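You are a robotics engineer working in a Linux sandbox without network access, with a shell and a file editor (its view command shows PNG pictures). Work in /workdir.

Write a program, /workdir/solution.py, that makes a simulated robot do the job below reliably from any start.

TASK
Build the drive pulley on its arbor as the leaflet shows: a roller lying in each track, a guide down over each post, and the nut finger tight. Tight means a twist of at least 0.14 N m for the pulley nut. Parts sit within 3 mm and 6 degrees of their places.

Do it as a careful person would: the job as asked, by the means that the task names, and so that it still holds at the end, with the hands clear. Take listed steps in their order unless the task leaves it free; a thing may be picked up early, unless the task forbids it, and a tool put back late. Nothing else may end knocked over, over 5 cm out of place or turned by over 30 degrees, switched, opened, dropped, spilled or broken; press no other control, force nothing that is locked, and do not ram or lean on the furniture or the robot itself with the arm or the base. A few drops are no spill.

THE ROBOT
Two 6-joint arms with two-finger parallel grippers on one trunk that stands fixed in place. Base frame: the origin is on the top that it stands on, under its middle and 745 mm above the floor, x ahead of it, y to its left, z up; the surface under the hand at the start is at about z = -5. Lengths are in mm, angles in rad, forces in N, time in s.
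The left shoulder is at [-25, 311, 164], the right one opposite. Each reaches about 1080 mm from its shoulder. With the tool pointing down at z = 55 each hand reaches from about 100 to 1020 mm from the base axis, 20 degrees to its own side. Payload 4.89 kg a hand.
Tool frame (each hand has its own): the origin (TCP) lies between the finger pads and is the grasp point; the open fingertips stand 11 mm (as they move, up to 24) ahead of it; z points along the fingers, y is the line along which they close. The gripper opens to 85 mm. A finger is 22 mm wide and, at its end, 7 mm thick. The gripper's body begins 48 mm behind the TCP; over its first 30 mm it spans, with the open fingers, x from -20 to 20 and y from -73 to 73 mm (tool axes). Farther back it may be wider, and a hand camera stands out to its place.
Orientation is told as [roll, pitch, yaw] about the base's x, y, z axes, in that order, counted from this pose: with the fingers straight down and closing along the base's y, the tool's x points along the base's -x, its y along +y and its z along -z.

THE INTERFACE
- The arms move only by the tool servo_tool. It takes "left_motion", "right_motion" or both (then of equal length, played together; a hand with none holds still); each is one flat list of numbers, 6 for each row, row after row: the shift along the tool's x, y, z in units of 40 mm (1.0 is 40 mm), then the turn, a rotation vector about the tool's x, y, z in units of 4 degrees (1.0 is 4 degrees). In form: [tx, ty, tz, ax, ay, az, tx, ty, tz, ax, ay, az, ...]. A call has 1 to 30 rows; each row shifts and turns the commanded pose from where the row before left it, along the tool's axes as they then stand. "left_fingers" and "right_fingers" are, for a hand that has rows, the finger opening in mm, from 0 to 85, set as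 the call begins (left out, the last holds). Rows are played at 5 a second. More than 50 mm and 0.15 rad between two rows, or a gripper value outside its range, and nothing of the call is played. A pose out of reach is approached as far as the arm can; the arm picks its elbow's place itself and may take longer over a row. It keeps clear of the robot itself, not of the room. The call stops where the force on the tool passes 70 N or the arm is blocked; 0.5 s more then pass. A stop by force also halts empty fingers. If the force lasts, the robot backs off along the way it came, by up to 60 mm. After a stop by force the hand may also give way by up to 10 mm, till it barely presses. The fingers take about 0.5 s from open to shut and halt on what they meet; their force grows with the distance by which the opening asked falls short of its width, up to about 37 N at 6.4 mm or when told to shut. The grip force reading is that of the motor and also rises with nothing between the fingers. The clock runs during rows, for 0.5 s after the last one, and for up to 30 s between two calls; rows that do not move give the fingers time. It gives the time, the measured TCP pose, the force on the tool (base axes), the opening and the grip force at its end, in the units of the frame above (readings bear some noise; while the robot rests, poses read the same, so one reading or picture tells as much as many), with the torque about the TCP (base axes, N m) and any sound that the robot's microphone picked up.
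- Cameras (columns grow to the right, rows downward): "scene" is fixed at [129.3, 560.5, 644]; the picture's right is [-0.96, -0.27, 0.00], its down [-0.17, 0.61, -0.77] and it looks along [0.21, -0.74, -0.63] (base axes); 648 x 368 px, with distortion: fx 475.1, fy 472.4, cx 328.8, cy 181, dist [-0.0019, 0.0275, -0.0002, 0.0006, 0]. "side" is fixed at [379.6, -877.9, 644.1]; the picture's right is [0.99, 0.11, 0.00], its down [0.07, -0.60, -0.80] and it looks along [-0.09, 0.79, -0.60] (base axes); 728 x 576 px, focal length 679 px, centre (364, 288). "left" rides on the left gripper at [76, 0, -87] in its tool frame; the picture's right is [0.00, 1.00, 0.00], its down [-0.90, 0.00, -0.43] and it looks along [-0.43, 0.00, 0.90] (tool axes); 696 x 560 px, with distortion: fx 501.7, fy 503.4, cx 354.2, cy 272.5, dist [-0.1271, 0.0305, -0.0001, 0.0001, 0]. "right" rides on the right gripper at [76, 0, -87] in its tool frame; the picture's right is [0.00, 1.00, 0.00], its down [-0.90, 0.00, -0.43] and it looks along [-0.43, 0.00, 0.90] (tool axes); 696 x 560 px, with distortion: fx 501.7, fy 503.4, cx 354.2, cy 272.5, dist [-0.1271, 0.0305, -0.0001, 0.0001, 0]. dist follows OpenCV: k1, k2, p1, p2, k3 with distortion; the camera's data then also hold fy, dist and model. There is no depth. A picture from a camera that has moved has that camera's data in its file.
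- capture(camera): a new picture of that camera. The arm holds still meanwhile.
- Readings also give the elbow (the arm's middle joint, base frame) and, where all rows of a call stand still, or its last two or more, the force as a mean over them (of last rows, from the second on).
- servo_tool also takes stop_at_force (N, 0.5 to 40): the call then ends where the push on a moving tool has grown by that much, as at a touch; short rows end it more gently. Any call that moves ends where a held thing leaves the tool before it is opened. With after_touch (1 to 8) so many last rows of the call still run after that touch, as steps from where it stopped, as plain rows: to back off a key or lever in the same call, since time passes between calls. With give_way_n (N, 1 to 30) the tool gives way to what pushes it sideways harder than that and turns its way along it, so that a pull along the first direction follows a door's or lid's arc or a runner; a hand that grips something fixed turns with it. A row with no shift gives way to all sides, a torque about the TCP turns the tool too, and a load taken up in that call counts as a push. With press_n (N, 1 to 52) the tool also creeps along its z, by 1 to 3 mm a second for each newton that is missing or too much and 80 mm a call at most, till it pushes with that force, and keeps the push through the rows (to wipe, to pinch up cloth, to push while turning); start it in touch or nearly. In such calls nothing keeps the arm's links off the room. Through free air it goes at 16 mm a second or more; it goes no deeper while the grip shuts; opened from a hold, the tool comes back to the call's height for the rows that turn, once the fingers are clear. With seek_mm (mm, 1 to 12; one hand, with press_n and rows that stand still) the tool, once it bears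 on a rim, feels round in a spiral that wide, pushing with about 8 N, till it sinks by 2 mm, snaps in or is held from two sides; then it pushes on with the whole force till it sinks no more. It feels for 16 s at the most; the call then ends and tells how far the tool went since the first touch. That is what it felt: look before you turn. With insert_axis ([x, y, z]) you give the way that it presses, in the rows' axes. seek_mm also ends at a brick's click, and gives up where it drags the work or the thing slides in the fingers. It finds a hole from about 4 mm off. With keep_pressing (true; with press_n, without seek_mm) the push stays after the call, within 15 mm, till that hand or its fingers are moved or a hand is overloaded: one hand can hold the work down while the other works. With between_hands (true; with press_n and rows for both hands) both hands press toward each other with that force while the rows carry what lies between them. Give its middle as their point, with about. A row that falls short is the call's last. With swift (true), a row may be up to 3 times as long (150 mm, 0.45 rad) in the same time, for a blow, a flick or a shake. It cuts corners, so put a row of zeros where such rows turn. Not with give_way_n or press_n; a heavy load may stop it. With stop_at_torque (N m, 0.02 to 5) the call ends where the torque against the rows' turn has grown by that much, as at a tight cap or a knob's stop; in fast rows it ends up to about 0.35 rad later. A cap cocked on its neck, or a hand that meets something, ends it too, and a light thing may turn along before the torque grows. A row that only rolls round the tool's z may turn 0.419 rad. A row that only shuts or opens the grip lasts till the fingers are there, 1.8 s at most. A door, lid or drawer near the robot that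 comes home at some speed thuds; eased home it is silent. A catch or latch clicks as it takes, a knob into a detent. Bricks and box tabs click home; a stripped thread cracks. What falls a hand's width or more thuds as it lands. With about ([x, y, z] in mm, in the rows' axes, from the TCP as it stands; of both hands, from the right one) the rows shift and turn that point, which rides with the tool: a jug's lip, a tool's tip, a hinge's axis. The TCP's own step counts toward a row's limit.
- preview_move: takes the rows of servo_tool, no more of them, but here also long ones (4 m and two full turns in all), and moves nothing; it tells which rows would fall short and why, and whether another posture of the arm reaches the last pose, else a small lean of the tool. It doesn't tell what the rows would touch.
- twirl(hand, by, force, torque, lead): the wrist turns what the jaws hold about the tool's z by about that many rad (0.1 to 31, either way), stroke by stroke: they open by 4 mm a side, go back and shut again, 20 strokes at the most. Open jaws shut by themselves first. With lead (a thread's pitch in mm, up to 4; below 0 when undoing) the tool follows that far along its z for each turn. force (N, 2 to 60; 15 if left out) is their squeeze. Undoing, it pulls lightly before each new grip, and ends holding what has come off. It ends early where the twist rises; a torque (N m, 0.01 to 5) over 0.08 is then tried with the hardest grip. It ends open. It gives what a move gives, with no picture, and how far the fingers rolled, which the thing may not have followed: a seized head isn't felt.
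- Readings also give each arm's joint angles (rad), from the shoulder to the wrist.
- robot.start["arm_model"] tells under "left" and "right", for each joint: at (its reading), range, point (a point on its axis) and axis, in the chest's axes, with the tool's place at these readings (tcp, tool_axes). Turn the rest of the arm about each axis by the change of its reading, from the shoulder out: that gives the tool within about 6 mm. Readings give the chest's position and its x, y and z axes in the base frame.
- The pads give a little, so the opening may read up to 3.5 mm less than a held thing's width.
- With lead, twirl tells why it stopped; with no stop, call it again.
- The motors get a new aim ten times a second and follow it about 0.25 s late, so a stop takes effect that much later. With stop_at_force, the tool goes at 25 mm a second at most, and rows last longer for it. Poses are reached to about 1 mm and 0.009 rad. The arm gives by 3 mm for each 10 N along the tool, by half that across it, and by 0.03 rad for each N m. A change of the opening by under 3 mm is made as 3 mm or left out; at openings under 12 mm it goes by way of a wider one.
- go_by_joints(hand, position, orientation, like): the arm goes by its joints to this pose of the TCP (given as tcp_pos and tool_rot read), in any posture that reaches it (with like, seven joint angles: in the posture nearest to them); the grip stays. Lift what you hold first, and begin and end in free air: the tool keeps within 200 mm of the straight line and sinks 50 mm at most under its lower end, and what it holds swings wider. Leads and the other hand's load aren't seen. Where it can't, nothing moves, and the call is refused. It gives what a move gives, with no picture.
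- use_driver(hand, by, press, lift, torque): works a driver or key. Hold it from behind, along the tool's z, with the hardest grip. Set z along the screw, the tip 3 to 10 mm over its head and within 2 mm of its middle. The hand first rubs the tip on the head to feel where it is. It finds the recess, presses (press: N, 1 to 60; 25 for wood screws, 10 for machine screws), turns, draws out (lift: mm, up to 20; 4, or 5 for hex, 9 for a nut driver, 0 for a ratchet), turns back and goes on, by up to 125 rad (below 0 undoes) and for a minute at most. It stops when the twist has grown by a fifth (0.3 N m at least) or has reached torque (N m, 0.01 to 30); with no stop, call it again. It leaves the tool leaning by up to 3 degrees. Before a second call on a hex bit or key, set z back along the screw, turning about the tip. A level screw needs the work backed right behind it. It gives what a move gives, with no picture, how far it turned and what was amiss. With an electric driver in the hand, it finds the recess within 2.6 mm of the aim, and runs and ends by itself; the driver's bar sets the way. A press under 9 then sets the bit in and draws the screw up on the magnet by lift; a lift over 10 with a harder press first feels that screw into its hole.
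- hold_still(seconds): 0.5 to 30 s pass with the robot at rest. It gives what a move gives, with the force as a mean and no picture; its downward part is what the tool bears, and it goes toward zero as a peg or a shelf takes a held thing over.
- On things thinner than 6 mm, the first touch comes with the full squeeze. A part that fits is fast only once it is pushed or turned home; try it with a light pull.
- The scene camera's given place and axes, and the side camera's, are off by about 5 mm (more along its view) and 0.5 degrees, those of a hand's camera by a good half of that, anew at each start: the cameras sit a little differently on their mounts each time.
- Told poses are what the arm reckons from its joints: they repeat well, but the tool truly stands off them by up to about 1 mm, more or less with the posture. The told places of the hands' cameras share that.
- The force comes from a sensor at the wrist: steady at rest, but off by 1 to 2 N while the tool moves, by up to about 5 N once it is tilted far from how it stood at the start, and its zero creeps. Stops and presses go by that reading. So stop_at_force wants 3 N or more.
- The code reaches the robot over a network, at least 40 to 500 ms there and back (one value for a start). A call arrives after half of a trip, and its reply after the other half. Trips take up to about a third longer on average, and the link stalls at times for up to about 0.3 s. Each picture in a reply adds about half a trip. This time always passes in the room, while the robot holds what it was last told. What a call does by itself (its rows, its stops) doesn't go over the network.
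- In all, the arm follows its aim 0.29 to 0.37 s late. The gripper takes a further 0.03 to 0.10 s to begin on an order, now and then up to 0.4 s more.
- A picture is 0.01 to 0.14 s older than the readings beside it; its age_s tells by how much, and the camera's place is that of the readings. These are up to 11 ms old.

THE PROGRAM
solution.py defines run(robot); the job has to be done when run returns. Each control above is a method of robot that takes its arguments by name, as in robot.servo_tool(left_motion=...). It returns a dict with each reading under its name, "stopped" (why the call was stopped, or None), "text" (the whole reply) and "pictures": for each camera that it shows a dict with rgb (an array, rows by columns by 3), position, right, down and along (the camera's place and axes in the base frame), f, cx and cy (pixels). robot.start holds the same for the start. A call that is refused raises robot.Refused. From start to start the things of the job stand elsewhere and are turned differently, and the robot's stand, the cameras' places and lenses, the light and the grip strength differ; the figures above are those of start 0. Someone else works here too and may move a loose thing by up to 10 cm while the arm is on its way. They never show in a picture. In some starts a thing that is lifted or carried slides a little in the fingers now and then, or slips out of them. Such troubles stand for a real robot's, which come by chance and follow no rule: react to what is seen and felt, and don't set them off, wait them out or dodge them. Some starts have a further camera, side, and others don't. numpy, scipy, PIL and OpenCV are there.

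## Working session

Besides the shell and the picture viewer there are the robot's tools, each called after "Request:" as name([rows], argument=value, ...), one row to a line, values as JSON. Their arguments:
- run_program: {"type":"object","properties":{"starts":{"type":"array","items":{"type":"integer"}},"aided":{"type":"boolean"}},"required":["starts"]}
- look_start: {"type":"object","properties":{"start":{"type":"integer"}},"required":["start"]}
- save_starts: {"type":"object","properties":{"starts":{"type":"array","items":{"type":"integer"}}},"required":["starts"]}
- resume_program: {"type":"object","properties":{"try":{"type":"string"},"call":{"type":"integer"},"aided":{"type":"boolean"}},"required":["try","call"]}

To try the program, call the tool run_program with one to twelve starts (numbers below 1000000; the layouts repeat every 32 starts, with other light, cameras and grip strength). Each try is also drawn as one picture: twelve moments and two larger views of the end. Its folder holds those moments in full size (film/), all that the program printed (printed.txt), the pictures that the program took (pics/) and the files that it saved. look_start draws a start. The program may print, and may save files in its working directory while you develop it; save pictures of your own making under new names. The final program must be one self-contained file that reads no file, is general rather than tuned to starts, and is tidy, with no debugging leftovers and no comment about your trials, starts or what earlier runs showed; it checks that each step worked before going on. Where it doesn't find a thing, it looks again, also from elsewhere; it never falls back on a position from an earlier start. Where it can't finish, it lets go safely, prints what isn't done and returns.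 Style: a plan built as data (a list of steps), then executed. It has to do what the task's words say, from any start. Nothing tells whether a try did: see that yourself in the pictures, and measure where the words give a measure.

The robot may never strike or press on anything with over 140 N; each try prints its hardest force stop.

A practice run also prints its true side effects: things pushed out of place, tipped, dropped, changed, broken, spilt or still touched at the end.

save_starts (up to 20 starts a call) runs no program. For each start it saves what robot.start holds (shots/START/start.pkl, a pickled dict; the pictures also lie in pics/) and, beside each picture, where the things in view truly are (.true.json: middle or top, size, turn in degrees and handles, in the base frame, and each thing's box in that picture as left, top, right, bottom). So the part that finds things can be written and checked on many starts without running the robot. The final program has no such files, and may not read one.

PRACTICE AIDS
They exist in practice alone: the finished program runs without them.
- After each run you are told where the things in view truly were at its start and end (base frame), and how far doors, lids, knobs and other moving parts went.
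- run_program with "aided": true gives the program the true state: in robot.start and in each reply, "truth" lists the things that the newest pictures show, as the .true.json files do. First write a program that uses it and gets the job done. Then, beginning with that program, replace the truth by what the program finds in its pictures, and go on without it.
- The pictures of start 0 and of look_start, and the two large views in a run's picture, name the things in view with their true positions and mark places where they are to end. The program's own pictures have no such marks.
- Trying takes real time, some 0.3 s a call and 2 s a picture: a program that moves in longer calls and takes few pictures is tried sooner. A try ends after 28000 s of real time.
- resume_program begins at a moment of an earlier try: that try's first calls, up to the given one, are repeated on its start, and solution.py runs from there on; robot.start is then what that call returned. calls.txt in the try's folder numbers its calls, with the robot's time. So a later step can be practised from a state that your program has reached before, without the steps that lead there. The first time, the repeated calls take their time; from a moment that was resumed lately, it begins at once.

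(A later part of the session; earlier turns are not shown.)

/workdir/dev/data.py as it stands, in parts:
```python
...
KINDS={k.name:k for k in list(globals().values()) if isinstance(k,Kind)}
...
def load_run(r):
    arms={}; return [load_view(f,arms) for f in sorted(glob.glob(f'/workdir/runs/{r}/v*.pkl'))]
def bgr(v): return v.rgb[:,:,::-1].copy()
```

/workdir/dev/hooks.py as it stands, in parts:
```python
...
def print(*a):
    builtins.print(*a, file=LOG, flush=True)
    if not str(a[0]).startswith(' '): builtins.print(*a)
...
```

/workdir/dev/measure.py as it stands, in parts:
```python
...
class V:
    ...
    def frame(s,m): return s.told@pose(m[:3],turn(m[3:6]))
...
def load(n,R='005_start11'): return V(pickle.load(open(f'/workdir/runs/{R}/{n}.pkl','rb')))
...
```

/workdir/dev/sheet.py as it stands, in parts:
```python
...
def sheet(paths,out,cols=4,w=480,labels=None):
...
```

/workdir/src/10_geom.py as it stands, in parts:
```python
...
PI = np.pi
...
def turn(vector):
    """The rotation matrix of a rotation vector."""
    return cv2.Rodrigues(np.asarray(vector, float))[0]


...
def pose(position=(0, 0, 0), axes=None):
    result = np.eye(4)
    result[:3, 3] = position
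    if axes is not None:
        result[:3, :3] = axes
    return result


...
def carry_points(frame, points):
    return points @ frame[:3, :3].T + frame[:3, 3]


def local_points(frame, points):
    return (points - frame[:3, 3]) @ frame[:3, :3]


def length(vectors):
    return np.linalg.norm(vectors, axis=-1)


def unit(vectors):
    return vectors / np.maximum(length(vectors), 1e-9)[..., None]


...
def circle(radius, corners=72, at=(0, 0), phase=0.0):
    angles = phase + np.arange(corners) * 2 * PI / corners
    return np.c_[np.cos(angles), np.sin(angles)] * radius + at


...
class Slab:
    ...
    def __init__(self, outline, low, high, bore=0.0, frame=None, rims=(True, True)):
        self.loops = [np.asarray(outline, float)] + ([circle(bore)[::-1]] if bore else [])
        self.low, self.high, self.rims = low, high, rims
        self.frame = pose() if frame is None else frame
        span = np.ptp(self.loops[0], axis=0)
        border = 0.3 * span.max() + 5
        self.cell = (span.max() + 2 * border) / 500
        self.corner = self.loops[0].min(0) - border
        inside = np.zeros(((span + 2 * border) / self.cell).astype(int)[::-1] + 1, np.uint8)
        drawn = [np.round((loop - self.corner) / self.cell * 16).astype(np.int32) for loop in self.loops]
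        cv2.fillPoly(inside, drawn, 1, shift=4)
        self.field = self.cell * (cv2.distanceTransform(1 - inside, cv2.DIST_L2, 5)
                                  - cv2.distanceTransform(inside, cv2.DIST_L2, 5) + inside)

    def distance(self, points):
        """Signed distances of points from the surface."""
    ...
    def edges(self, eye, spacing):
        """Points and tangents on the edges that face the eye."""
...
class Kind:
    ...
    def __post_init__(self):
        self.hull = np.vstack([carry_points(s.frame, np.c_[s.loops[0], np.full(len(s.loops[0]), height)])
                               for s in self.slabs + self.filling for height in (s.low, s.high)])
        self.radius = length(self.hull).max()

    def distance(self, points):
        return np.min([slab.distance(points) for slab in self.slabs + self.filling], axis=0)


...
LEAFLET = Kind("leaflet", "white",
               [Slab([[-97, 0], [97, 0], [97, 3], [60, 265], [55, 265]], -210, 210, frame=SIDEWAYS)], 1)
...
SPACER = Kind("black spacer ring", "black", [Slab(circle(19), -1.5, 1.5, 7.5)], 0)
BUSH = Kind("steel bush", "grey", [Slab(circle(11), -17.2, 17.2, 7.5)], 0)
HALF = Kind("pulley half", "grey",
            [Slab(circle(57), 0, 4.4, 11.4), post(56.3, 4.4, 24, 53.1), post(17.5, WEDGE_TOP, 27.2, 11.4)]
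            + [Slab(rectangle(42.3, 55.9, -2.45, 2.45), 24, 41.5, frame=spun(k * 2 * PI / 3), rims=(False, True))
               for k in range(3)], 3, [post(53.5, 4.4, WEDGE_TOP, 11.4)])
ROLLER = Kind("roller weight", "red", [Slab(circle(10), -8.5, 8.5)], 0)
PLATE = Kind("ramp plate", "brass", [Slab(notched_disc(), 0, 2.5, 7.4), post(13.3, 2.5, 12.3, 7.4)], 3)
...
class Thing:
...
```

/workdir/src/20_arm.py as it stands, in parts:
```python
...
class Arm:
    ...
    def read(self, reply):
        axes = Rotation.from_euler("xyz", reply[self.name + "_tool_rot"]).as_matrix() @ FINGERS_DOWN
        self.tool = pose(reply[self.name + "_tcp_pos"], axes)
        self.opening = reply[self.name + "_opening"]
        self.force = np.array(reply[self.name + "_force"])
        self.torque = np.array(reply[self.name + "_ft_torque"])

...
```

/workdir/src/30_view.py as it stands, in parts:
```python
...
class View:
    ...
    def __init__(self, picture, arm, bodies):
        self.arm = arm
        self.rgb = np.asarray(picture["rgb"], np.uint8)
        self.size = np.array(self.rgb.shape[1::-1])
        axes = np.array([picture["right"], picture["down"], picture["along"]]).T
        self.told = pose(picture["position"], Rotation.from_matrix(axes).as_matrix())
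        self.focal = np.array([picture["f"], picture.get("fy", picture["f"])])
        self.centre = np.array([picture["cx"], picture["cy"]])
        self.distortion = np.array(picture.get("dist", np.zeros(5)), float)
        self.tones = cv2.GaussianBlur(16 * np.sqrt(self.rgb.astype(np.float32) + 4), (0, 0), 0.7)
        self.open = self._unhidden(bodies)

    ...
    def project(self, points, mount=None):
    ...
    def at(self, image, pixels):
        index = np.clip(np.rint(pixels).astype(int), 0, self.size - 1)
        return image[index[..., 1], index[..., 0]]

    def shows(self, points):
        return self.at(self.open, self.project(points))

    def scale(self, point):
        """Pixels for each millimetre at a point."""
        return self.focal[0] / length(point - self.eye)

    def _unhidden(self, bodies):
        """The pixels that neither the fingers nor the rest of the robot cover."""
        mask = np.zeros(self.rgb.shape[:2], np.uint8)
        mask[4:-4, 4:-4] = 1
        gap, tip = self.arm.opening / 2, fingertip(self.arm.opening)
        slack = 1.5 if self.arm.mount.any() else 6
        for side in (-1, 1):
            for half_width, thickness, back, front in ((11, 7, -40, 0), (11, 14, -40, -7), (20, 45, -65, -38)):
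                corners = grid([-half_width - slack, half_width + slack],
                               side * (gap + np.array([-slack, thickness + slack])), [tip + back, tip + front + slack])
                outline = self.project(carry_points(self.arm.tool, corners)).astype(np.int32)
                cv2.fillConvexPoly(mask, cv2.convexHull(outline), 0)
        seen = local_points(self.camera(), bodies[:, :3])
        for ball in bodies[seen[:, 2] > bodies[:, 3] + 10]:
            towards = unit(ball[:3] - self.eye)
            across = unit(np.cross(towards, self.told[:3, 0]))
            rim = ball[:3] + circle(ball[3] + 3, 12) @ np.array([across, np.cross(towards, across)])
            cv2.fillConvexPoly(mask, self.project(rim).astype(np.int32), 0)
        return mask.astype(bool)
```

```bash
cd /workdir && cat dev/hooks.py dev/mock.py dev/data.py dev/e2.py dev/truth.py dev/sheet.py dev/measure.py; ls runs/009_start10 runs/005_start11 shots/3 shots/3/pics
```

```text
# ======== development hooks
import pickle, time, traceback
np.set_printoptions(suppress=True, precision=2, linewidth=170)
import builtins
LOG = open('log.txt', 'w')
def print(*a):
    builtins.print(*a, file=LOG, flush=True)
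    if not str(a[0]).startswith(' '): builtins.print(*a)
DEV = {'n': 0, 'tag': '', 'truth': None}
_init = View.__init__
def _vinit(self, picture, arm, bodies):
    _init(self, picture, arm, bodies)
    DEV['n'] += 1; self.n = DEV['n']
    d = {k: v for k, v in picture.items() if k != 'rgb'}
    pickle.dump(dict(picture=d, arm=arm.name, tool=arm.tool, opening=arm.opening, mount=arm.mount, bodies=bodies, truth=DEV['truth'],
                     png=cv2.imencode('.png', self.rgb)[1], tag=DEV['tag'], load=arm.load and (arm.load.kind.name, arm.load.frame),
                     things=[(t.kind.name, t.frame, t.fitted) for t in DEV['rig'].things], table=DEV['rig'].table), open('v%03d.pkl' % DEV['n'], 'wb'))
    print('  view', DEV['n'], arm.name, DEV['tag'], 'eye', self.eye.round())
View.__init__ = _vinit
class Spy:
    def __init__(s, robot): s.r = robot; s.start = robot.start; s.Refused = robot.Refused; s.calls = 0
    def __getattr__(s, name):
        def call(**kw):
            r = getattr(s.r, name)(**kw); s.calls += 1
            if name == 'capture': DEV['truth'] = r.get('truth')
            elif name == 'preview_move':
                for k in r:
                    if 'short' in k: print('  #%d preview' % s.calls, k, str(r[k])[:150])
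            else:
                h = kw.get('hand') or ('left' if 'left_motion' in kw else 'right')
                known = ('left_', 'right_', 'chest', 'clock', 'text', 'pictures', 'stopped', 'truth', 'left joints', 'right joints')
                print('  #%d' % s.calls, name, h, len(kw.get(h + '_motion', [])) // 6, {k: v for k, v in kw.items() if 'motion' not in k and k != 'hand'} or '', r[h + '_tcp_pos'], 'F', r[h + '_force'], 'o', r[h + '_opening'], 't', r['clock'],
                      (r['stopped'] or '')[:110], {k: v for k, v in r.items() if not k.startswith(known)} or '')
            return r
        return call
_rinit = Rig.__init__
def _riginit(self, robot):
    DEV['rig'] = self; _rinit(self, Spy(robot))
Rig.__init__ = _riginit
import pickle,glob,time,sys
sys.path.insert(0,'/workdir/dev')
for f in sorted(glob.glob('/workdir/src/*.py')): exec(compile(open(f).read(),f,'exec'))
from truth import things as true_things
np.set_printoptions(suppress=True,precision=2,linewidth=170)
class Mock:
    class Refused(Exception): pass
    def __init__(s,n):
        s.start=pickle.load(open(f'/workdir/shots/{n}/start.pkl','rb')); s.start['truth']=true_things(n); s.r={k:v for k,v in s.start.items() if k!='pictures'}
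        s.T={h:Arm(h,s.start).tool for h in('left','right')}; s.rows=0
    def servo_tool(s,**kw):
        for h in s.T:
            for row in np.reshape(kw.get(h+'_motion',[]),(-1,6)):
                assert length(row[:3])*40<=50 and np.radians(length(row[3:])*4)<=0.15,row
                s.T[h]=s.T[h]@pose(row[:3]*40,turn(np.radians(row[3:]*4))); s.rows+=1
            s.r[h+'_tcp_pos']=list(s.T[h][:3,3]); s.r[h+'_tool_rot']=list(Rotation.from_matrix(s.T[h][:3,:3]@FINGERS_DOWN).as_euler('xyz'))
            if h+'_fingers' in kw: s.r[h+'_opening']=kw[h+'_fingers']
        return dict(s.r)
    def preview_move(s,**kw): return {}
    def capture(s,camera): return {'pictures':s.start['pictures']}
from mock import *
from sheet import sheet
import os,re
START=pickle.load(open('/workdir/shots/0/start.pkl','rb'))
KINDS={k.name:k for k in list(globals().values()) if isinstance(k,Kind)}
def load_view(f,arms=None):
    d=pickle.load(open(f,'rb')); a=Arm(d['arm'],START) if arms is None else arms.setdefault(d['arm'],Arm(d['arm'],START))
    a.tool=d['tool']; a.opening=d['opening']; a.mount=d['mount'].copy()
    v=View({**d['picture'],'rgb':cv2.imdecode(d['png'],1)},a,d['bodies']); v.d=d; v.name=f[-22:]; return v
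def load_run(r):
    arms={}; return [load_view(f,arms) for f in sorted(glob.glob(f'/workdir/runs/{r}/v*.pkl'))]
def bgr(v): return v.rgb[:,:,::-1].copy()
def run(robot):
    g=Rig(robot)
    if abs(robot.start['chest axes'][0][2])>0.02: return
    lf=[t for t in robot.start['truth'] if t['name']=='leaflet']
    c,yaw=(lf[0]['centre'][:2],np.radians(lf[0]['yaw']+90)) if lf else ([680,0],0.2)
    F=pose(c+[-5],turn(Z*yaw)); g.things.append(Thing(LEAFLET,F)); g.wall=(F[:3,0],F[:3,0]@F[:3,3]+190)
    for a in g.arms: g.move(a,line(a.aim,pose([*a.aim[:2,3],400],a.aim[:3,:3])))
    A=F@pose([-330,0,0])
    for x,y in ((0,0),(200,0),(100,-280),(-130,-260),(-170,0),(-130,260),(100,280)):
        t=time.time(); v=g.look_at(carry_points(A,np.array([x,y,0.])),470); v or print(x,y,"no view")
import json,glob
def things(s):
    out={}
    for f in glob.glob(f'/workdir/shots/{s}/pics/*.true.json'):
        for t in json.load(open(f))['things']:
            out[(t['name'],tuple(t.get('centre',t.get('top',[0]))))]=t
    return list(out.values())
import sys,cv2,numpy as np
def sheet(paths,out,cols=4,w=480,labels=None):
    ims=[]
    for i,p in enumerate(paths):
        im=cv2.imread(p) if isinstance(p,str) else p.copy()
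        im=cv2.resize(im,(w,int(im.shape[0]*w/im.shape[1])),interpolation=cv2.INTER_AREA if w<im.shape[1] else cv2.INTER_CUBIC)
        lab=labels[i] if labels else (p[-28:] if isinstance(p,str) else str(i))
        cv2.putText(im,lab,(3,14),0,0.45,(0,255,255),1)
        ims.append(im)
    h=max(i.shape[0] for i in ims)
    ims=[np.pad(i,((0,h-i.shape[0]),(0,0),(0,0))) for i in ims]
    while len(ims)%cols: ims.append(ims[0]*0)
    cv2.imwrite(out,np.vstack([np.hstack(ims[i:i+cols]) for i in range(0,len(ims),cols)]))
if __name__=='__main__':
    sheet(sys.argv[4:],sys.argv[1],int(sys.argv[2]),int(sys.argv[3]))
import sys,pickle
exec(open('/workdir/src/10_geom.py').read())
from scipy.optimize import least_squares
class V:
    def __init__(s,d):
        s.rgb=d['rgb']; s.told=pose(d['position'],Rotation.from_matrix(np.array([d['right'],d['down'],d['along']]).T).as_matrix())
        s.f=np.array([d['f'],d.get('fy',d['f'])]); s.c=np.array([d['cx'],d['cy']]); s.dist=np.array(d.get('dist',np.zeros(5))); s.d=d
        s.img=cv2.GaussianBlur(np.sqrt(s.rgb.astype(np.float32))*16,(0,0),0.7)
    def frame(s,m): return s.told@pose(m[:3],turn(m[3:6]))
    def proj(s,P,m):
        q=local_points(s.frame(m),P); x=q[...,:2]/q[...,2:]; r2=(x**2).sum(-1,keepdims=True)
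        k1,k2,p1,p2,_=s.dist
        y=x*(1+k1*r2+k2*r2*r2)+2*x[...,:1]*x[...,1:]*[p1,p2]+(r2+2*x*x)*[p2,p1]
        return y*s.f*(1+m[6])+s.c+m[7:9]
    def ray(s,px,m):
        K=np.array([[s.f[0]*(1+m[6]),0,s.c[0]+m[7]],[0,s.f[1]*(1+m[6]),s.c[1]+m[8]],[0,0,1]])
        x=cv2.undistortPoints(np.array(px,float).reshape(-1,1,2),K,s.dist).reshape(-1,2)
        F=s.frame(m); return F[:3,3],unit(np.c_[x,np.ones(len(x))])@F[:3,:3].T
def load(n,R='005_start11'): return V(pickle.load(open(f'/workdir/runs/{R}/{n}.pkl','rb')))
def sift_cal(vs,free=9):
    S=cv2.SIFT_create(contrastThreshold=0.01); K=[S.detectAndCompute(cv2.cvtColor(v.rgb,cv2.COLOR_RGB2GRAY),None) for v in vs]
    M=[]
    for i,j in itertools.combinations(range(len(vs)),2):
        mm=[a for a,b in cv2.BFMatcher().knnMatch(K[i][1],K[j][1],k=2) if a.distance<0.7*b.distance]
        if len(mm)<3: continue
        a=np.array([K[i][0][x.queryIdx].pt for x in mm])-.25; b=np.array([K[j][0][x.trainIdx].pt for x in mm])-.25
        M.append([i,j,a,b])
    def res(m,M,pts=False):
        out=[];PP=[]
        for i,j,a,b in M:
            c,r=vs[i].ray(a,m); d,s=vs[j].ray(b,m); n=np.cross(r,s); nn=length(n)
            t=(np.cross(d-c,s)*n).sum(1)/nn**2; u=(np.cross(d-c,r)*n).sum(1)/nn**2
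            out.append((n@(d-c))/nn/np.hypot(t,u)*500); PP.append((c+r*t[:,None],t,u))
        return (out,PP) if pts else np.concatenate(out)
    m=np.zeros(9)
    for th in (25,3,1):
        o,PP=res(m,M,True); N=[]
        for (i,j,a,b),e,(P,t,u) in zip(M,o,PP):
            k=(abs(e)<th)&(t>60)&(u>60)&(P[:,2]>-20)&(P[:,2]<270)&(length(a-b)>3)
            if k.sum(): N.append([i,j,a[k],b[k]])
        r=least_squares(lambda x:res(np.r_[x,np.zeros(9-free)],N),m[:free],loss='cauchy',f_scale=th/5,x_scale=[1,1,1,.003,.003,.003,.003,1,1][:free]); m=np.r_[r.x,np.zeros(9-free)]
    print(len(r.fun),np.median(abs(r.fun)),m.round(4))
    return m
def vis_edges(slabs,T,v,m,sp=1.0):
    eye=local_points(T,v.frame(m)[:3,3]); E=[s.edges(eye,sp) for s in slabs]
    P=np.vstack([e[0] for e in E]); t=np.vstack([e[1] for e in E])
    ray=P[:,None]+unit(eye-P)[:,None]*np.r_[0,np.geomspace(.7,100,40)][:,None]
    k=np.min([s.distance(ray).min(1) for s in slabs],0)>-0.3
    return P[k],t[k]
def overlay(v,m,slabs,T,scale=3,pad=15):
    P,t=vis_edges(slabs,T,v,m); p=v.proj(carry_points(T,P),m)
    lo=np.maximum(p.min(0)-pad,0).astype(int); hi=np.minimum(p.max(0)+pad,[695,559]).astype(int)
    im=cv2.resize(np.ascontiguousarray((255*(v.rgb/255.)**.7).astype(np.uint8)[lo[1]:hi[1],lo[0]:hi[0],::-1]),None,fx=scale,fy=scale,interpolation=cv2.INTER_CUBIC)
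    for q in (p-lo+.5)*scale-.5: cv2.circle(im,tuple(int(round(x)) for x in q),1,(255,0,255),-1)
    return im
def fit_all(items,m,freecam=6,radii=(6,4,3,2,2,1.5,1.5)):
    # items: [make(params)->slabs, params dict, xyzyaw, views]
    from scipy.spatial import cKDTree
    for rad in radii:
        rows=[];rhs=[];n=9+sum(4+len(i[1]) for i in items);off=9
        for make,par,q,views in items:
            TT=lambda q:pose(q[:3],turn(Z*q[3])); T=TT(q); slabs=make(**par)
            alt=[make(**{**par,k:par[k]+0.1}) for k in par]
            for v in views:
                P,t=vis_edges(slabs,T,v,m); W=carry_points(T,P); p=v.proj(W,m); tt=unit(v.proj(carry_points(T,P+t*.2),m)-p); nn=tt[:,::-1]*[1,-1]
                s=np.arange(-rad-1,rad+1.01,.25); g=(p[:,None]+nn[:,None]*s[:,None])
                prof=sum(cv2.remap(v.img,(g+tt[:,None]*a).astype(np.float32),None,cv2.INTER_CUBIC) for a in(-1,0,1))/3
                d=length(prof[:,4:]-prof[:,:-4]); s=s[2:-2]; i=d[:,1:-1].argmax(1)+1; r=np.arange(len(p))
                a,b,c=d[r,i-1],d[r,i],d[r,i+1]; ok=(b>a)&(b>c)&(b>3)&(p>5).all(1)&(p<[690,554]).all(1)
                e=s[i]+.25*.5*(a-c)/np.minimum(a-2*b+c,-1e-6)
                J=np.zeros((len(p),n))
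                for k in range(freecam):
                    h=np.eye(9)[k]*1e-5; J[:,k]=((v.proj(W,m+h)-p)*nn).sum(1)/1e-5
                for k in range(4):
                    h=np.eye(4)[k]*1e-5; J[:,off+k]=((v.proj(carry_points(TT(q+h),P),m)-p)*nn).sum(1)/1e-5
                eye=local_points(T,v.frame(m)[:3,3])
                for k,sl in enumerate(alt):
                    E=[x.edges(eye,.5) for x in sl]; Q=np.vstack([x[0] for x in E]); tq=np.vstack([x[1] for x in E])
                    _,j=cKDTree(np.c_[Q,tq*2]).query(np.c_[P,t*2]); dd=Q[j]-P; dd-=tq[j]*(dd*tq[j]).sum(1,keepdims=True); dd[length(dd)>.2]=0; dd[length(dd)<.03]=0
                    J[:,off+4+k]=((v.proj(carry_points(T,P+dd),m)-p)*nn).sum(1)/.1
                w=ok*np.minimum(b/10,1)/np.sqrt(1+(e/(rad/4))**2)
                rows.append(J*w[:,None]); rhs.append(np.where(ok,e,0)*w)
            off+=4+len(par)
        A=np.vstack(rows); b=np.concatenate(rhs); x=np.linalg.solve(A.T@A+np.eye(n)*.5,A.T@b)
        m=m+x[:9]; off=9
        for it in items:
            it[2]=it[2]+x[off:off+4]
            for k,kk in enumerate(it[1]): it[1][kk]+=x[off+4+k]
            off+=4+len(it[1])
    print('rms',np.sqrt((b**2).sum()/(b!=0).sum()),m.round(4))
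    for it in items: print(it[0].__name__,it[2].round(2),{k:round(float(x),2) for k,x in it[1].items()})
    return m
def tri(obs,m):
    A=np.zeros((3,3));b=np.zeros(3)
    for v,px in obs:
        c,r=v.ray([px],m); M=np.eye(3)-np.outer(r,r); A+=M; b+=M@c
    return np.linalg.solve(A,b)
def onplane(v,px,m,n,d):
    c,r=v.ray(px,m); n=np.array(n,float); return c+r*((d-c@n)/(r@n))[:,None]
runs/005_start11:
arbor0.pkl
arbor1.pkl
arbor2.pkl
bush0.pkl
calls.txt
film
film.png
grip00.pkl
grip10.pkl
grip20.pkl
grip28.pkl
grip36.pkl
grip45.pkl
grip60.pkl
grip85.pkl
gripA.pkl
gripB.pkl
guide0.pkl
guide1.pkl
guide2.pkl
guide3.pkl
guide4.pkl
half0.pkl
half1.pkl
half2.pkl
half3.pkl
half4.pkl
half5.pkl
half6.pkl
half7.pkl
nut0.pkl
nut1.pkl
pics
plate0.pkl
plate1.pkl
plate2.pkl
plate3.pkl
printed.txt
ring0.pkl
ring1.pkl
ring2.pkl
solution.py

runs/009_start10:
calls.txt
film
film.png
log.txt
pics
printed.txt
solution.py
v001.pkl
v002.pkl
v003.pkl
v004.pkl
v005.pkl
v006.pkl
v007.pkl

shots/3:
pics
start.pkl

shots/3/pics:
000_left.json
000_left.png
000_left.true.json
000_right.json
000_right.png
000_right.true.json
000_scene.json
000_scene.png
000_scene.true.json
000_side.json
000_side.png
000_side.true.json
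```

View /workdir/start0/pics/000_left.png

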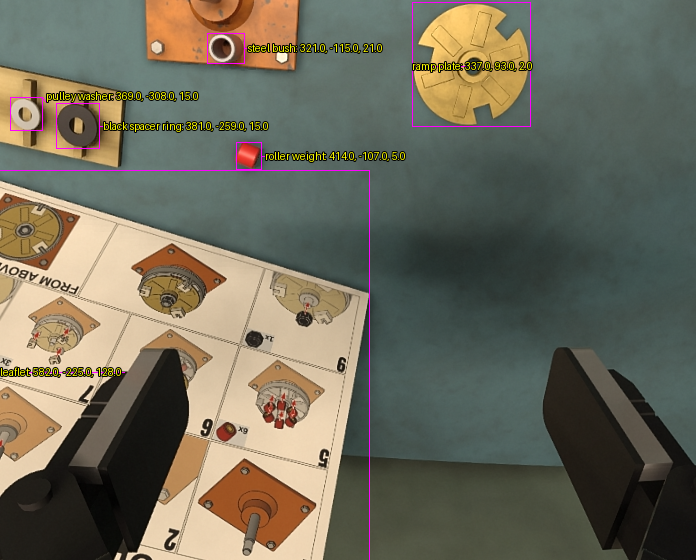

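```bash
cd /workdir && cat > dev/t.py <<'E'
from data import *
vs=load_run('009_start23')
sheet([bgr(v) for v in vs[:6]],'/workdir/view/a.png',3,660)
for t in vs[0].d['truth']: print(t)
E
python dev/t.py
```

```text
{'name': 'black spacer ring', 'centre': [371.0, -188.0, 16.0], 'size': [38.0, 38.0, 3.0], 'yaw': -88.0, 'tilt': 0, 'foot_top_z': [15.0, 18.0]}
{'name': 'steel bush', 'centre': [339.0, -224.0, 16.0], 'size': [22.0, 22.0, 34.0], 'yaw': 97.0, 'tilt': 90, 'foot_top_z': [3.0, 28.0]}
{'name': 'pulley half', 'centre': [124.0, 180.0, 18.0], 'size': [114.0, 114.0, 43.0], 'yaw': 73.0, 'tilt': 0, 'foot_top_z': [-3.0, 40.0]}
{'name': 'ramp plate', 'centre': [295.0, 145.0, 3.0], 'size': [102.0, 101.0, 12.0], 'yaw': 126.0, 'tilt': 0, 'foot_top_z': [-3.0, 9.0]}
{'name': 'pulley washer', 'centre': [373.0, -238.0, 16.0], 'size': [28.0, 28.0, 2.0], 'yaw': -88.0, 'tilt': 0, 'foot_top_z': [15.0, 17.0]}
{'name': 'roller weight', 'centre': [234.0, -388.0, 7.0], 'size': [17.0, 20.0, 20.0], 'yaw': -56.0, 'tilt': 0, 'foot_top_z': [-3.0, 17.0]}
{'name': 'roller weight', 'centre': [461.0, -166.0, 7.0], 'size': [17.0, 20.0, 20.0], 'yaw': 32.0, 'tilt': 0, 'foot_top_z': [-3.0, 17.0]}
{'name': 'roller weight', 'centre': [132.0, 29.0, 7.0], 'size': [17.0, 20.0, 20.0], 'yaw': 123.0, 'tilt': 0, 'foot_top_z': [-3.0, 17.0]}
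{'name': 'roller weight', 'centre': [184.0, -110.0, 7.0], 'size': [17.0, 20.0, 20.0], 'yaw': 143.0, 'tilt': 0, 'foot_top_z': [-3.0, 17.0]}
{'name': 'roller weight', 'centre': [171.0, -207.0, 5.0], 'size': [17.0, 20.0, 20.0], 'yaw': 111.0, 'tilt': 90, 'foot_top_z': [-3.0, 14.0]}
{'name': 'roller weight', 'centre': [414.0, -105.0, 7.0], 'size': [17.0, 20.0, 20.0], 'yaw': -149.0, 'tilt': 0, 'foot_top_z': [-3.0, 17.0]}
{'name': 'nylon guide', 'centre': [150.0, -221.0, 5.0], 'size': [16.0, 20.0, 17.0], 'yaw': 180.0, 'tilt': 0, 'foot_top_z': [-3.0, 14.0]}
{'name': 'nylon guide', 'centre': [433.0, -40.0, 5.0], 'size': [16.0, 20.0, 17.0], 'yaw': -116.0, 'tilt': 0, 'foot_top_z': [-3.0, 14.0]}
{'name': 'nylon guide', 'centre': [146.0, -371.0, 5.0], 'size': [16.0, 20.0, 17.0], 'yaw': 15.0, 'tilt': 0, 'foot_top_z': [-3.0, 14.0]}
{'name': 'pulley nut', 'centre': [206.0, -32.0, 3.0], 'size': [19.0, 22.0, 12.0], 'yaw': -129.0, 'tilt': 0, 'foot_top_z': [-3.0, 9.0]}
{'name': 'leaflet', 'centre': [610.0, -20.0, 130.0], 'size': [420.0, 193.0, 265.0], 'yaw': -93.0, 'tilt': 0, 'foot_top_z': [-3.0, 262.0]}
```

View /workdir/view/a.png

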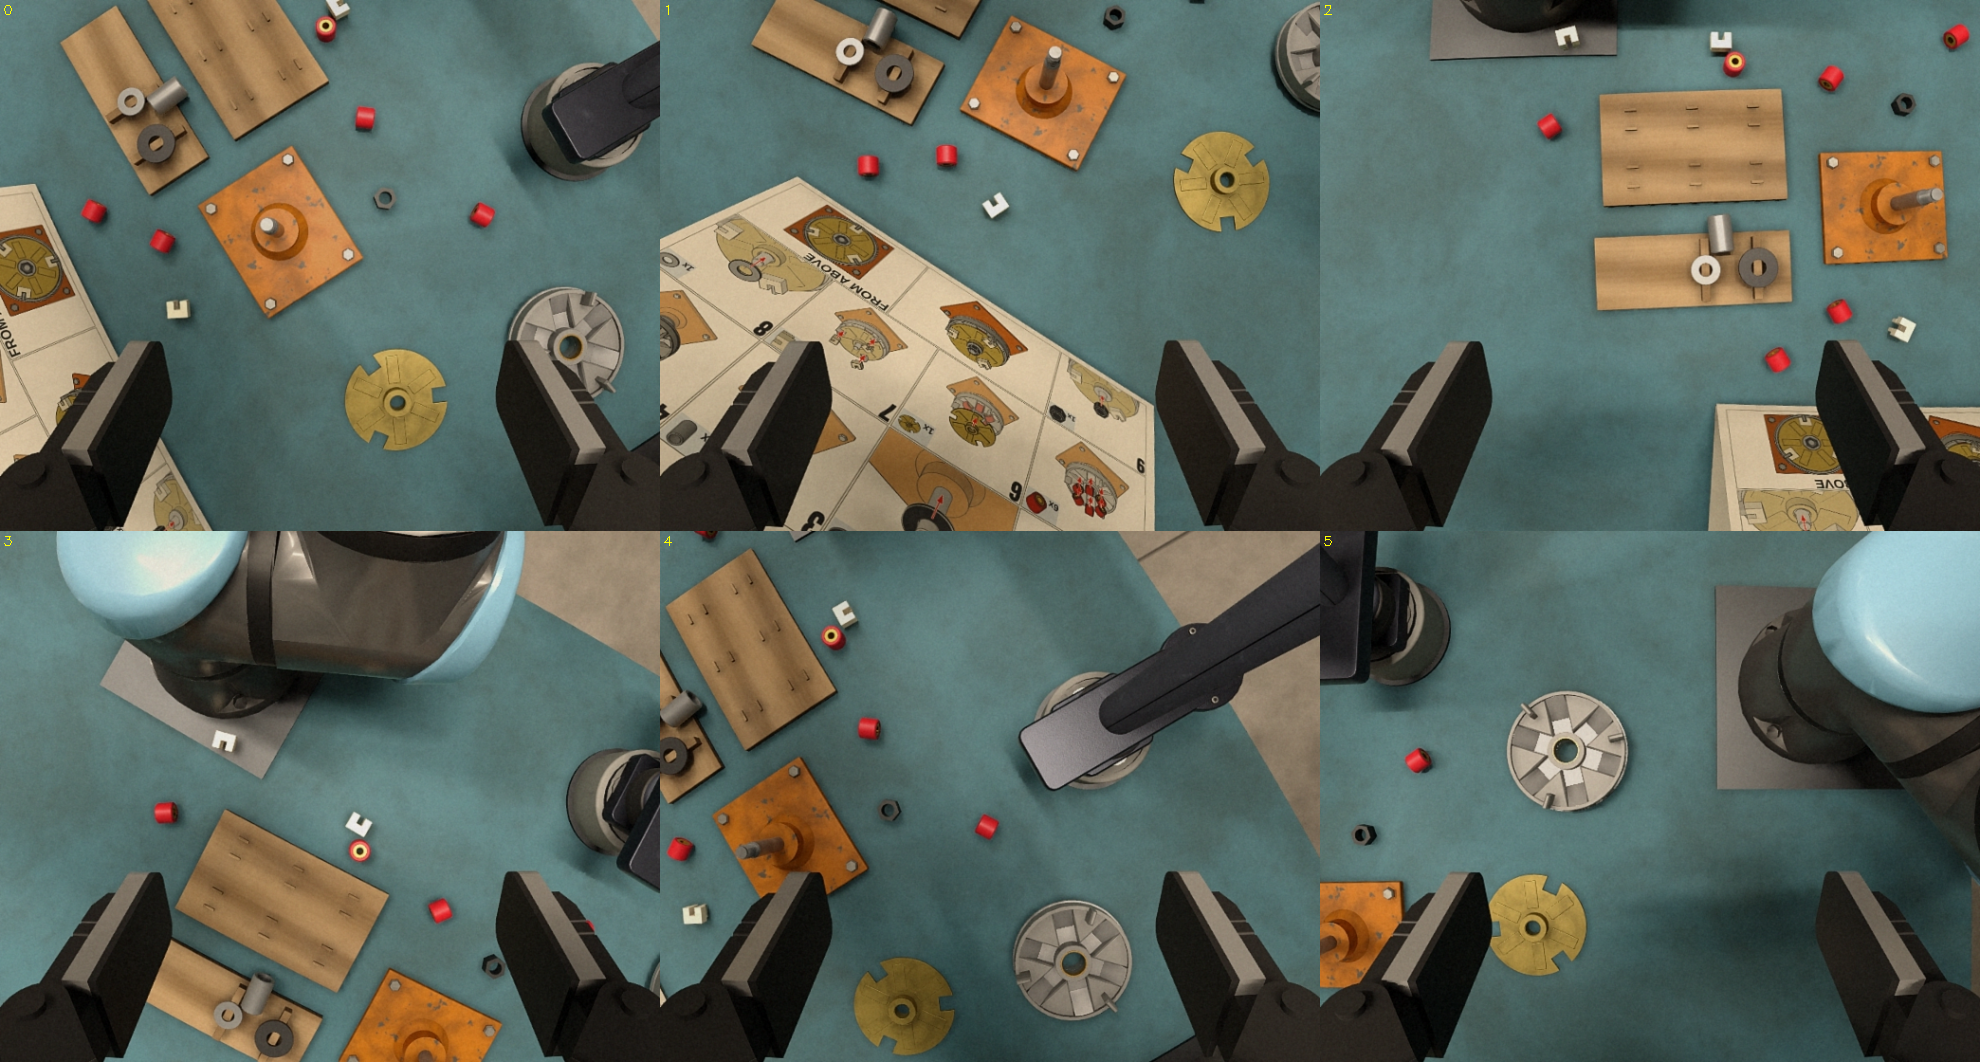

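```bash
cd /workdir && python - <<'E'
import re
s=open('src/30_view.py').read()
s=s.replace("""        self.tones = cv2.GaussianBlur(16 * np.sqrt(self.rgb.astype(np.float32) + 4), (0, 0), 0.7)
""","""        self.smooth = cv2.GaussianBlur(self.rgb.astype(np.float32), (0, 0), 0.7)
""")
s=s.replace("""    def _unhidden(self, bodies):""","""    def relief(self, things):
        \"\"\"For each pixel, how high the things reach that cover it.\"\"\"
        relief = np.full(self.rgb.shape[:2], -np.inf, np.float32)
        pieces = [[carry_points(thing.frame, wall) for wall in slab.walls]
                  for thing in things for slab in thing.kind.slabs + thing.kind.filling]
        for walls in sorted(pieces, key=lambda walls: walls[0][..., 2].max()):
            top = float(walls[0][..., 2].max())
            walls = [np.rint(8 * self.project(wall)).astype(np.int32) for wall in walls]
            for face in (0, 1):
                cv2.fillPoly(relief, [wall[face] for wall in walls], top, shift=3)
            for low, high in walls:
                for panel in np.stack([low, high, np.roll(high, 1, 0), np.roll(low, 1, 0)], 1):
                    cv2.fillConvexPoly(relief, panel, top, shift=3)
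        return relief

    def silhouette(self, things):
        return np.isfinite(self.relief(things))

    def _unhidden(self, bodies):""")
open('src/30_view.py','w').write(s)
s=open('src/10_geom.py').read()
s=s.replace("""        span = np.ptp(self.loops[0], axis=0)
""","""        self.walls = [carry_points(self.frame, np.array([np.c_[loop, np.full(len(loop), z)] for z in (low, high)]))
                      for loop in self.loops]
        span = np.ptp(self.loops[0], axis=0)
""")
s=s.replace("""        self.hull = np.vstack([carry_points(s.frame, np.c_[s.loops[0], np.full(len(s.loops[0]), height)])
                               for s in self.slabs + self.filling for height in (s.low, s.high)])
""","""        self.hull = np.vstack([slab.walls[0].reshape(-1, 3) for slab in self.slabs + self.filling])
""")
open('src/10_geom.py','w').write(s)
E
cat > src/40_fit.py <<'E'


# ---------------------------------------------------------------- fitting shapes to pictures

def outline(thing, view, relief=None):
    """Points and tangents, in the thing's frame, on those of its edges that the picture can show."""
    kind, eye = thing.kind, local_points(thing.frame, view.eye)
    spacing = max(1.6 / view.scale(thing.place), kind.radius / 28)
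    points, tangents = map(np.vstack, zip(*[slab.edges(eye, spacing) for slab in kind.slabs]))
    rays = points[:, None] + unit(eye - points)[:, None] * np.geomspace(0.7, 1.5 * kind.radius, 20)[:, None]
    placed = carry_points(thing.frame, points)
    shown = (kind.distance(rays).min(1) > -0.2 - kind.radius / 400) & view.shows(placed)
    if relief is not None:
        shown &= view.at(relief, view.project(placed)) < placed[:, 2] + 1.5
    return points[shown], tangents[shown]


def drawn(frame, view, points, tangents):
    """An outline's pixels and their normals."""
    pixels, ahead = view.project(carry_points(frame, np.array([points, points + 0.2 * tangents])))
    return pixels, unit(ahead - pixels)[:, ::-1] * [1, -1]


def nearest_edges(view, pixels, normals, reach):
    """How far along each normal the likeliest edge lies, and how far it can be trusted."""
    steps = np.arange(-np.ceil(reach) - 1, reach + 1.6, 0.5)
    lines = pixels[:, None] + normals[:, None] * steps[:, None]
    profile = np.mean([cv2.remap(view.smooth, np.float32(lines + aside * normals[:, None, ::-1] * [1, -1]), None,
                                 cv2.INTER_CUBIC, borderMode=cv2.BORDER_REPLICATE) for aside in (-1, 0, 1)], axis=0)
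    slope = length(profile[:, 2:] - profile[:, :-2]) / np.sqrt(profile.mean((1, 2)) + 10)[:, None]
    before, here, after, steps = slope[:, :-2], slope[:, 1:-1], slope[:, 2:], steps[2:-2]
    merit = np.sqrt(here) * ((here > before) & (here >= after)) * np.exp(-(steps / reach) ** 2)
    best = np.arange(len(pixels)), merit.argmax(1)
    bend = np.minimum(before[best] - 2 * here[best] + after[best], -1e-6)
    offsets = steps[best[1]] + np.clip(0.25 * (before[best] - after[best]) / bend, -0.5, 0.5)
    return offsets, (merit[best] > 0) * np.clip(here[best] - 0.25, 0, 1)


def nudged(frame, twist):
    """Shifts a frame and turns it about its origin."""
    return pose(frame[:3, 3] + twist[:3], turn(twist[3:]) @ frame[:3, :3])


def fit(thing, views, freedoms, reach=2.0, hiders=(), arm=None):
    """The thing, moved till its edges lie on those in the pictures.

    Each row of `freedoms` is a twist by which the thing may well be off, and edges are sought within `reach`
    millimetres. With `arm`, the mount of that arm's camera is fitted as well."""
    reliefs = [view.relief(hiders) for view in views]
    spreads = MOUNT_SPREAD if arm else np.zeros((0, 6))
    start = arm.mount if arm else None
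    amounts = np.zeros(len(freedoms) + len(spreads))
    found = Thing(thing.kind, thing.frame)
    for count, share in enumerate((1, 1, 0.7, 0.5, 0.3, 0.2, 0, 0)):
        if count in (0, 3):
            outlines = [outline(found, view, relief) for view, relief in zip(views, reliefs)]
        matrix, wanted = np.eye(len(amounts)), -amounts
        for view, (points, tangents) in zip(views, outlines):
            if len(points) < 8:
                continue
            pixels, normals = drawn(found.frame, view, points, tangents)
            span = max(1.6, share * reach * view.scale(found.place))
            offsets, trust = nearest_edges(view, pixels, normals, span)
            moved = [view.project(carry_points(nudged(found.frame, 0.01 * twist), points)) for twist in freedoms]
            moved += [view.project(carry_points(found.frame, points), arm.mount + 0.01 * spread)
                      if view.arm is arm else pixels for spread in spreads]
            slopes = np.sum((moved - pixels) * normals, -1) / 0.01
            weights = trust / (1 + (2.5 * offsets / span) ** 2) ** 2 / span ** 2
            matrix += slopes * weights @ slopes.T
            wanted += slopes * weights @ offsets
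        amounts = amounts + np.linalg.solve(matrix, wanted)
        found.frame = nudged(thing.frame, amounts[:len(freedoms)] @ freedoms)
        if arm:
            arm.mount = start + amounts[len(freedoms):] @ spreads
    return found


MOUNT_SPREAD = np.diag([3, 3, 6, 0.01, 0.01, 0.01])
ANYHOW = np.diag([10, 10, 10, 0.3, 0.3, 0.3])
ON_LEVEL, UPRIGHT = ANYHOW[[0, 1, 5]], ANYHOW[[0, 1, 2, 5]]
E
cat >> dev/data.py <<'E'
RUNS=['008_start0','008_start8']+['009_start%d'%k for k in (25,2,4,10,14,15,20,21,23,24,28,30)]
def from_truth(t):
    k=KINDS[t['name']]; c=np.array(t['centre']); y=np.radians(t['yaw']); lo,hi=t['foot_top_z']
    if k is LEAFLET: return Thing(k,pose([*c[:2],lo],turn(Z*(y+PI/2))))
    if k in(HALF,PLATE): return Thing(k,pose([*c[:2],lo],turn(Z*(y+PI/6))))
    if k is ROLLER and hi-lo>18.5: return Thing(k,pose(c,turn(Z*y)@turn(Y*PI/2)))
    if k is BUSH and t['tilt']>45: return Thing(k,pose(c,turn(Z*y)@turn(X*PI/2)))
    return Thing(k,pose(c,turn(Z*y)))
def run_truth(vs):
    out={}
    for v in vs:
        for t in v.d['truth'] or []: out[(t['name'],tuple(np.round(np.array(t['centre'][:2])/4)))]=t
    return [from_truth(t) for t in out.values() if t['name'] in KINDS]
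def overlay(v,things,scale=1,crop=None,hiders=(),labels=True,gamma=.75):
    im=(255*(bgr(v)/255.)**gamma).astype(np.uint8); im[~v.open]=im[~v.open]*0.7+np.array([40,0,0])
    lo=np.zeros(2,int)
    if crop is not None:
        c=v.project(crop[0]); r=crop[1]*v.scale(crop[0]); lo=np.rint(c-r).astype(int); n=int(2*r)
        im=cv2.warpAffine(im,np.float32([[1,0,-lo[0]],[0,1,-lo[1]]]),(n,n)); scale=crop[2]/n
    im=cv2.resize(im,None,fx=scale,fy=scale,interpolation=cv2.INTER_CUBIC)
    for t in things:
        P,_=outline(t,v,v.relief([h for h in hiders if h is not t]))
        for q in (v.project(carry_points(t.frame,P))-lo+.5)*scale-.5: cv2.circle(im,tuple(int(round(x)) for x in q),1 if scale>2.5 else 0,(255,0,255),-1)
        if labels and len(P): cv2.putText(im,t.kind.name.split()[-1 if t.kind not in(ROLLER,SPACER) else -2]+(' %.2f'%t.score if getattr(t,'score',0) else ''),tuple(int(x) for x in (v.project(t.place)-lo)*scale+12),0,.4,(0,255,255),1)
    return im
E
cat > dev/t.py <<'E'
from data import *
import matplotlib; matplotlib.use('Agg')
E
python dev/t.py
```

```text
Traceback (most recent call last):
  File "/workdir/dev/t.py", line 2, in <module>
    import matplotlib; matplotlib.use('Agg')
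    ^^^^^^^^^^^^^^^^^
ModuleNotFoundError: No module named 'matplotlib'
```

```bash
cd /workdir && cat > dev/t.py <<'E'
from data import *
def lg(c): c=np.array(c,float)+6; return np.array([np.log(c[0]/c[1]),np.log(c[2]/c[1]),np.log(c[1])])
rows={}
for r in RUNS:
    vs=load_run(r); T=run_truth(vs)
    for hand in('left','right'):
        acc={}
        for v in vs:
            if v.arm.name!=hand: continue
            m=v.open&(v.smooth[...,0]<0.85*v.smooth[...,1]); acc.setdefault('mat',[]).append(lg(np.median(v.smooth[m],0)))
            acc.setdefault('pad',[]).append(lg(np.median(np.vstack([v.smooth[395:402,122:128].reshape(-1,3),v.smooth[395:402,575:581].reshape(-1,3)]),0)))
            for t in T:
                if t.kind is LEAFLET:
                    m=v.silhouette([t])&v.open
                    if m.sum()>9000: acc.setdefault('leaflet',[]).append(lg(np.median(v.smooth[m],0)))
                elif v.shows(carry_points(t.frame,t.kind.hull)).all():
                    f=fit(t,[v],ON_LEVEL,7); m=cv2.erode(v.silhouette([f]).astype(np.uint8),np.ones((3,3)))>0
                    acc.setdefault(t.kind.name,[]).append(lg(np.median(v.smooth[m],0)))
        if acc:
            print(r[4:],hand[0],' '.join('%s %d,%d,%d'%(k.split()[-1][:4],*(np.median(acc[k],0)[:2]*100),np.exp(np.median(acc[k],0)[2])) for k in ('mat','pad','leaflet','pulley half','nylon guide','pulley nut','ramp plate') if k in acc))
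            for k in acc: rows.setdefault(k,[]).extend([np.r_[a,a-np.median(acc['mat'],0)] for a in acc[k]])
for k,a in rows.items(): print(k,len(a),*['[%.2f %.2f %.2f]'%tuple(x) for x in np.percentile(a,[2,50,98],axis=0).T])
E
time python dev/t.py
```

```text
start0 r mat -19,-13,103 pad 13,-23,99 leaf 12,-23,166 half 11,-19,152 guid 11,-27,228 nut 8,-18,57 plat 27,-90,121
start8 r mat -21,-1,116 pad 5,-3,141 leaf 5,-7,165 half 4,-1,169 guid 1,-6,229 nut 1,-2,71 plat 22,-65,116
start25 r mat -26,0,100 pad 8,-14,67 leaf 8,-19,182 half 6,-12,143 guid 0,-14,236 nut -11,-6,47 plat 20,-55,139
start2 r mat -18,18,95 pad 7,6,113 leaf 10,0,147 half 6,5,145 guid 9,-1,210 nut -12,15,41 plat 21,-44,166
start4 r mat -29,-2,123 pad 3,-14,44 leaf 5,-11,215 guid -2,-10,127 nut -16,-5,61 plat 19,-55,183
start10 r mat -27,-17,107 pad 7,-15,112 leaf 8,-20,132 half 5,-13,142 guid 5,-22,219 nut 3,-12,55 plat 17,-86,161
start14 r mat -31,-9,110 pad 4,-10,96 leaf 6,-10,170 half 2,-5,171 guid 1,-10,247 nut -4,-5,60 plat 13,-55,144
start15 r mat -32,1,97 pad 3,-9,115 leaf 8,-20,148 half 1,-10,156 guid 4,-14,209 nut -3,-6,65 plat 16,-61,158
start20 r mat -24,10,95 pad 11,-3,101 leaf 12,-3,154 guid 10,-6,196 nut 4,2,49 plat 20,-82,128
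start21 r mat -20,-6,126 pad 11,-12,101 leaf 12,-13,164 half 10,-9,134 guid 5,-13,242 nut 7,-9,62 plat 21,-81,149
start23 r mat -26,-2,119 pad 8,-13,119 leaf 13,-19,157 half 6,-10,151 guid 0,-3,231 nut -5,-7,73 plat 17,-64,141
start24 r mat -48,-15,114 pad 0,-5,99 leaf 3,-13,161 half -1,-7,133 guid 0,-14,210 nut -11,-5,40 plat 11,-64,117
start28 r mat -49,-14,112 pad -8,-11,138 leaf -6,-19,170 guid -4,-12,221 nut -18,-10,58 plat 0,-60,166
start30 r mat -31,-13,115 pad 0,-18,26 leaf 6,-15,169 half 2,-15,123 guid 1,-18,212 nut -3,-12,40
mat 96 [-0.50 -0.27 -0.18] [-0.18 -0.05 0.18] [4.45 4.68 4.89] [-0.02 0.00 0.02] [-0.01 0.00 0.00] [-0.22 0.00 0.12]
pad 96 [-0.09 0.07 0.13] [-0.24 -0.12 0.06] [3.25 4.66 5.03] [0.26 0.35 0.48] [-0.16 -0.08 0.10] [-1.50 -0.03 0.29]
black spacer ring 51 [-0.10 0.07 0.15] [-0.20 -0.10 0.07] [3.82 4.27 4.61] [0.25 0.36 0.47] [-0.16 -0.04 0.12] [-0.92 -0.45 -0.04]
steel bush 52 [-0.20 0.00 0.51] [-0.31 -0.10 0.05] [3.93 4.46 5.11] [0.06 0.32 0.71] [-0.19 -0.06 0.06] [-0.77 -0.27 0.40]
ramp plate 28 [-0.00 0.18 0.28] [-0.93 -0.63 -0.44] [4.58 4.97 5.39] [0.39 0.47 0.61] [-0.89 -0.57 -0.34] [-0.18 0.32 0.68]
pulley washer 52 [-0.10 0.05 0.20] [-0.28 -0.08 0.08] [4.67 5.05 5.43] [0.25 0.33 0.50] [-0.25 -0.02 0.11] [-0.08 0.37 0.81]
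roller weight 293 [0.21 1.33 1.77] [-0.68 -0.05 0.43] [3.25 3.84 4.47] [0.51 1.65 2.06] [-0.63 0.05 0.60] [-1.41 -0.86 -0.22]
nylon guide 113 [-0.12 0.01 0.12] [-0.28 -0.13 -0.00] [4.68 5.39 5.56] [0.18 0.32 0.50] [-0.20 -0.06 0.08] [-0.11 0.68 0.91]
pulley nut 43 [-0.20 -0.05 0.11] [-0.20 -0.06 0.15] [3.42 4.05 4.61] [0.06 0.27 0.36] [-0.10 -0.04 0.09] [-1.23 -0.65 -0.06]
leaflet 47 [-0.08 0.09 0.17] [-0.32 -0.16 0.01] [4.80 5.09 5.31] [0.28 0.37 0.54] [-0.28 -0.10 0.03] [0.03 0.39 0.65]
ring board 25 [0.09 0.24 0.29] [-0.59 -0.38 -0.23] [4.71 4.88 5.05] [0.44 0.50 0.63] [-0.47 -0.32 -0.22] [-0.00 0.18 0.32]
pulley half 21 [-0.02 0.05 0.11] [-0.18 -0.11 0.06] [4.84 4.98 5.21] [0.25 0.33 0.47] [-0.13 -0.03 0.08] [0.07 0.35 0.53]
roller board 19 [0.10 0.25 0.31] [-0.45 -0.37 -0.23] [4.52 4.89 5.10] [0.42 0.52 0.67] [-0.46 -0.32 -0.23] [-0.06 0.10 0.38]
real	0m10.586s
user	0m9.927s
sys	0m0.163s
```

```bash
cd /workdir && cat > dev/t.py <<'E'
from data import *
def lg(c): c=np.array(c,float)+6; return np.stack([np.log(c[...,0]/c[...,1]),np.log(c[...,2]/c[...,1]),np.log(c[...,1])],-1)
out=[]
for s in sorted(map(int,os.listdir('/workdir/shots'))):
    st=pickle.load(open(f'/workdir/shots/{s}/start.pkl','rb')); o='%d:'%s
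    for h in('left','right'):
        im=cv2.GaussianBlur(st['pictures'][h]['rgb'].astype(np.float32),(0,0),1.5); L=lg(im).reshape(-1,3); L=L[L[:,2]>3.8]
        m=L[L[:,0]<np.percentile(L[:,0],10)+0.1]; m=np.median(m,0)
        p=np.median(lg(np.vstack([im[395:402,122:128].reshape(-1,3),im[395:402,575:581].reshape(-1,3)])),0)
        o+=' %d,%d,%d (%d,%d)'%(*m[:2]*100,np.exp(m[2]),*p[:2]*100)
    out.append(o.ljust(50))
for i in range(0,len(out),3): print(*out[i:i+3])
vs=load_run('009_start23')
for v in vs:
    for t in v.d['truth']:
        if 'board' in t['name'] or 'arbor' in t['name']: print(t)
E
time python dev/t.py
```

```text
0: -16,-5,102 (9,-17) -20,-12,90 (9,-22)           1: -2,-8,80 (3,-3) 2,-20,75 (4,-14)                2: -29,14,89 (-7,0) -18,17,102 (3,5)              
3: -29,-15,107 (0,-12) -25,-14,153 (1,-15)         4: -29,-7,102 (0,-21) -30,-2,118 (0,-14)           5: -25,1,98 (8,-5) -26,-11,122 (3,-14)            
6: -49,1,112 (-2,2) -53,-4,126 (-6,-6)             7: -42,-9,126 (-2,-7) -45,-14,92 (-5,-11)          8: -8,-18,64 (5,-8) -22,-1,107 (7,-5)             
9: -24,-2,92 (5,-2) -29,-10,105 (-1,-15)           10: -15,1,94 (10,0) -29,-18,108 (4,-16)            11: -26,4,105 (14,-11) -32,6,123 (0,-5)           
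12: -35,9,126 (1,-3) -30,12,151 (1,-4)             13: -42,-7,105 (11,-9) -34,-3,136 (3,-7)           14: -29,-6,81 (10,-7) -32,-9,119 (2,-7)           
15: -28,5,80 (-6,-6) -33,1,99 (1,-12)              16: -37,-10,99 (7,-4) -31,-15,110 (10,-13)         17: -31,-17,103 (5,-10) -39,-12,138 (-3,-6)       
18: -33,1,109 (-4,-3) -35,3,90 (-4,-5)             19: -33,-9,119 (3,-10) -38,-8,94 (5,-12)           20: -43,12,80 (2,-2) -24,10,117 (10,-2)           
21: -36,-1,133 (-4,-8) -19,-6,150 (7,-11)          22: -33,-9,113 (-15,-2) -28,-13,145 (7,-6)         23: -24,1,124 (5,-11) -26,-2,134 (3,-14)          
24: -47,-16,89 (0,-8) -48,-15,122 (-3,-7)          25: -27,5,114 (11,-11) -23,0,120 (7,-18)           26: -27,0,99 (0,-8) -20,6,103 (6,-4)              
27: -32,-19,118 (1,-15) -37,-7,141 (5,-8)          28: -40,-6,95 (-4,-2) -50,-14,117 (-15,-12)        29: -28,-1,124 (5,-10) -29,0,151 (4,-4)           
30: -34,-3,134 (-2,-8) -29,-13,132 (0,-15)         31: -41,12,113 (-11,-5) -41,1,134 (-13,-12)        32: -38,-1,118 (-6,0) -29,1,117 (1,-1)            
33: 6,-17,75 (9,-17) 7,-9,71 (8,-10)               43: -36,-20,114 (1,-15) -42,-18,119 (-3,-12)       52: -45,-6,98 (-2,-7) -45,-4,112 (-6,-8)          
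57: -30,0,152 (-6,-1) -32,-7,195 (0,-7)            65: -30,11,104 (-4,-3) -22,6,91 (13,-11)           97: 0,-13,64 (10,-7) 4,-19,56 (6,-13)             
100011: -33,-4,77 (5,-1) -27,-6,88 (7,-5)         
{'name': 'ring board', 'centre': [374.0, -248.0, 6.0], 'size': [190.0, 70.0, 18.0], 'yaw': -88.0, 'tilt': 0, 'foot_top_z': [-3.0, 15.0]}
{'name': 'roller board', 'centre': [253.0, -248.0, 3.0], 'size': [180.0, 110.0, 12.0], 'yaw': -88.0, 'tilt': 0, 'foot_top_z': [-3.0, 8.0]}
real	0m2.646s
user	0m2.043s
sys	0m0.359s
```

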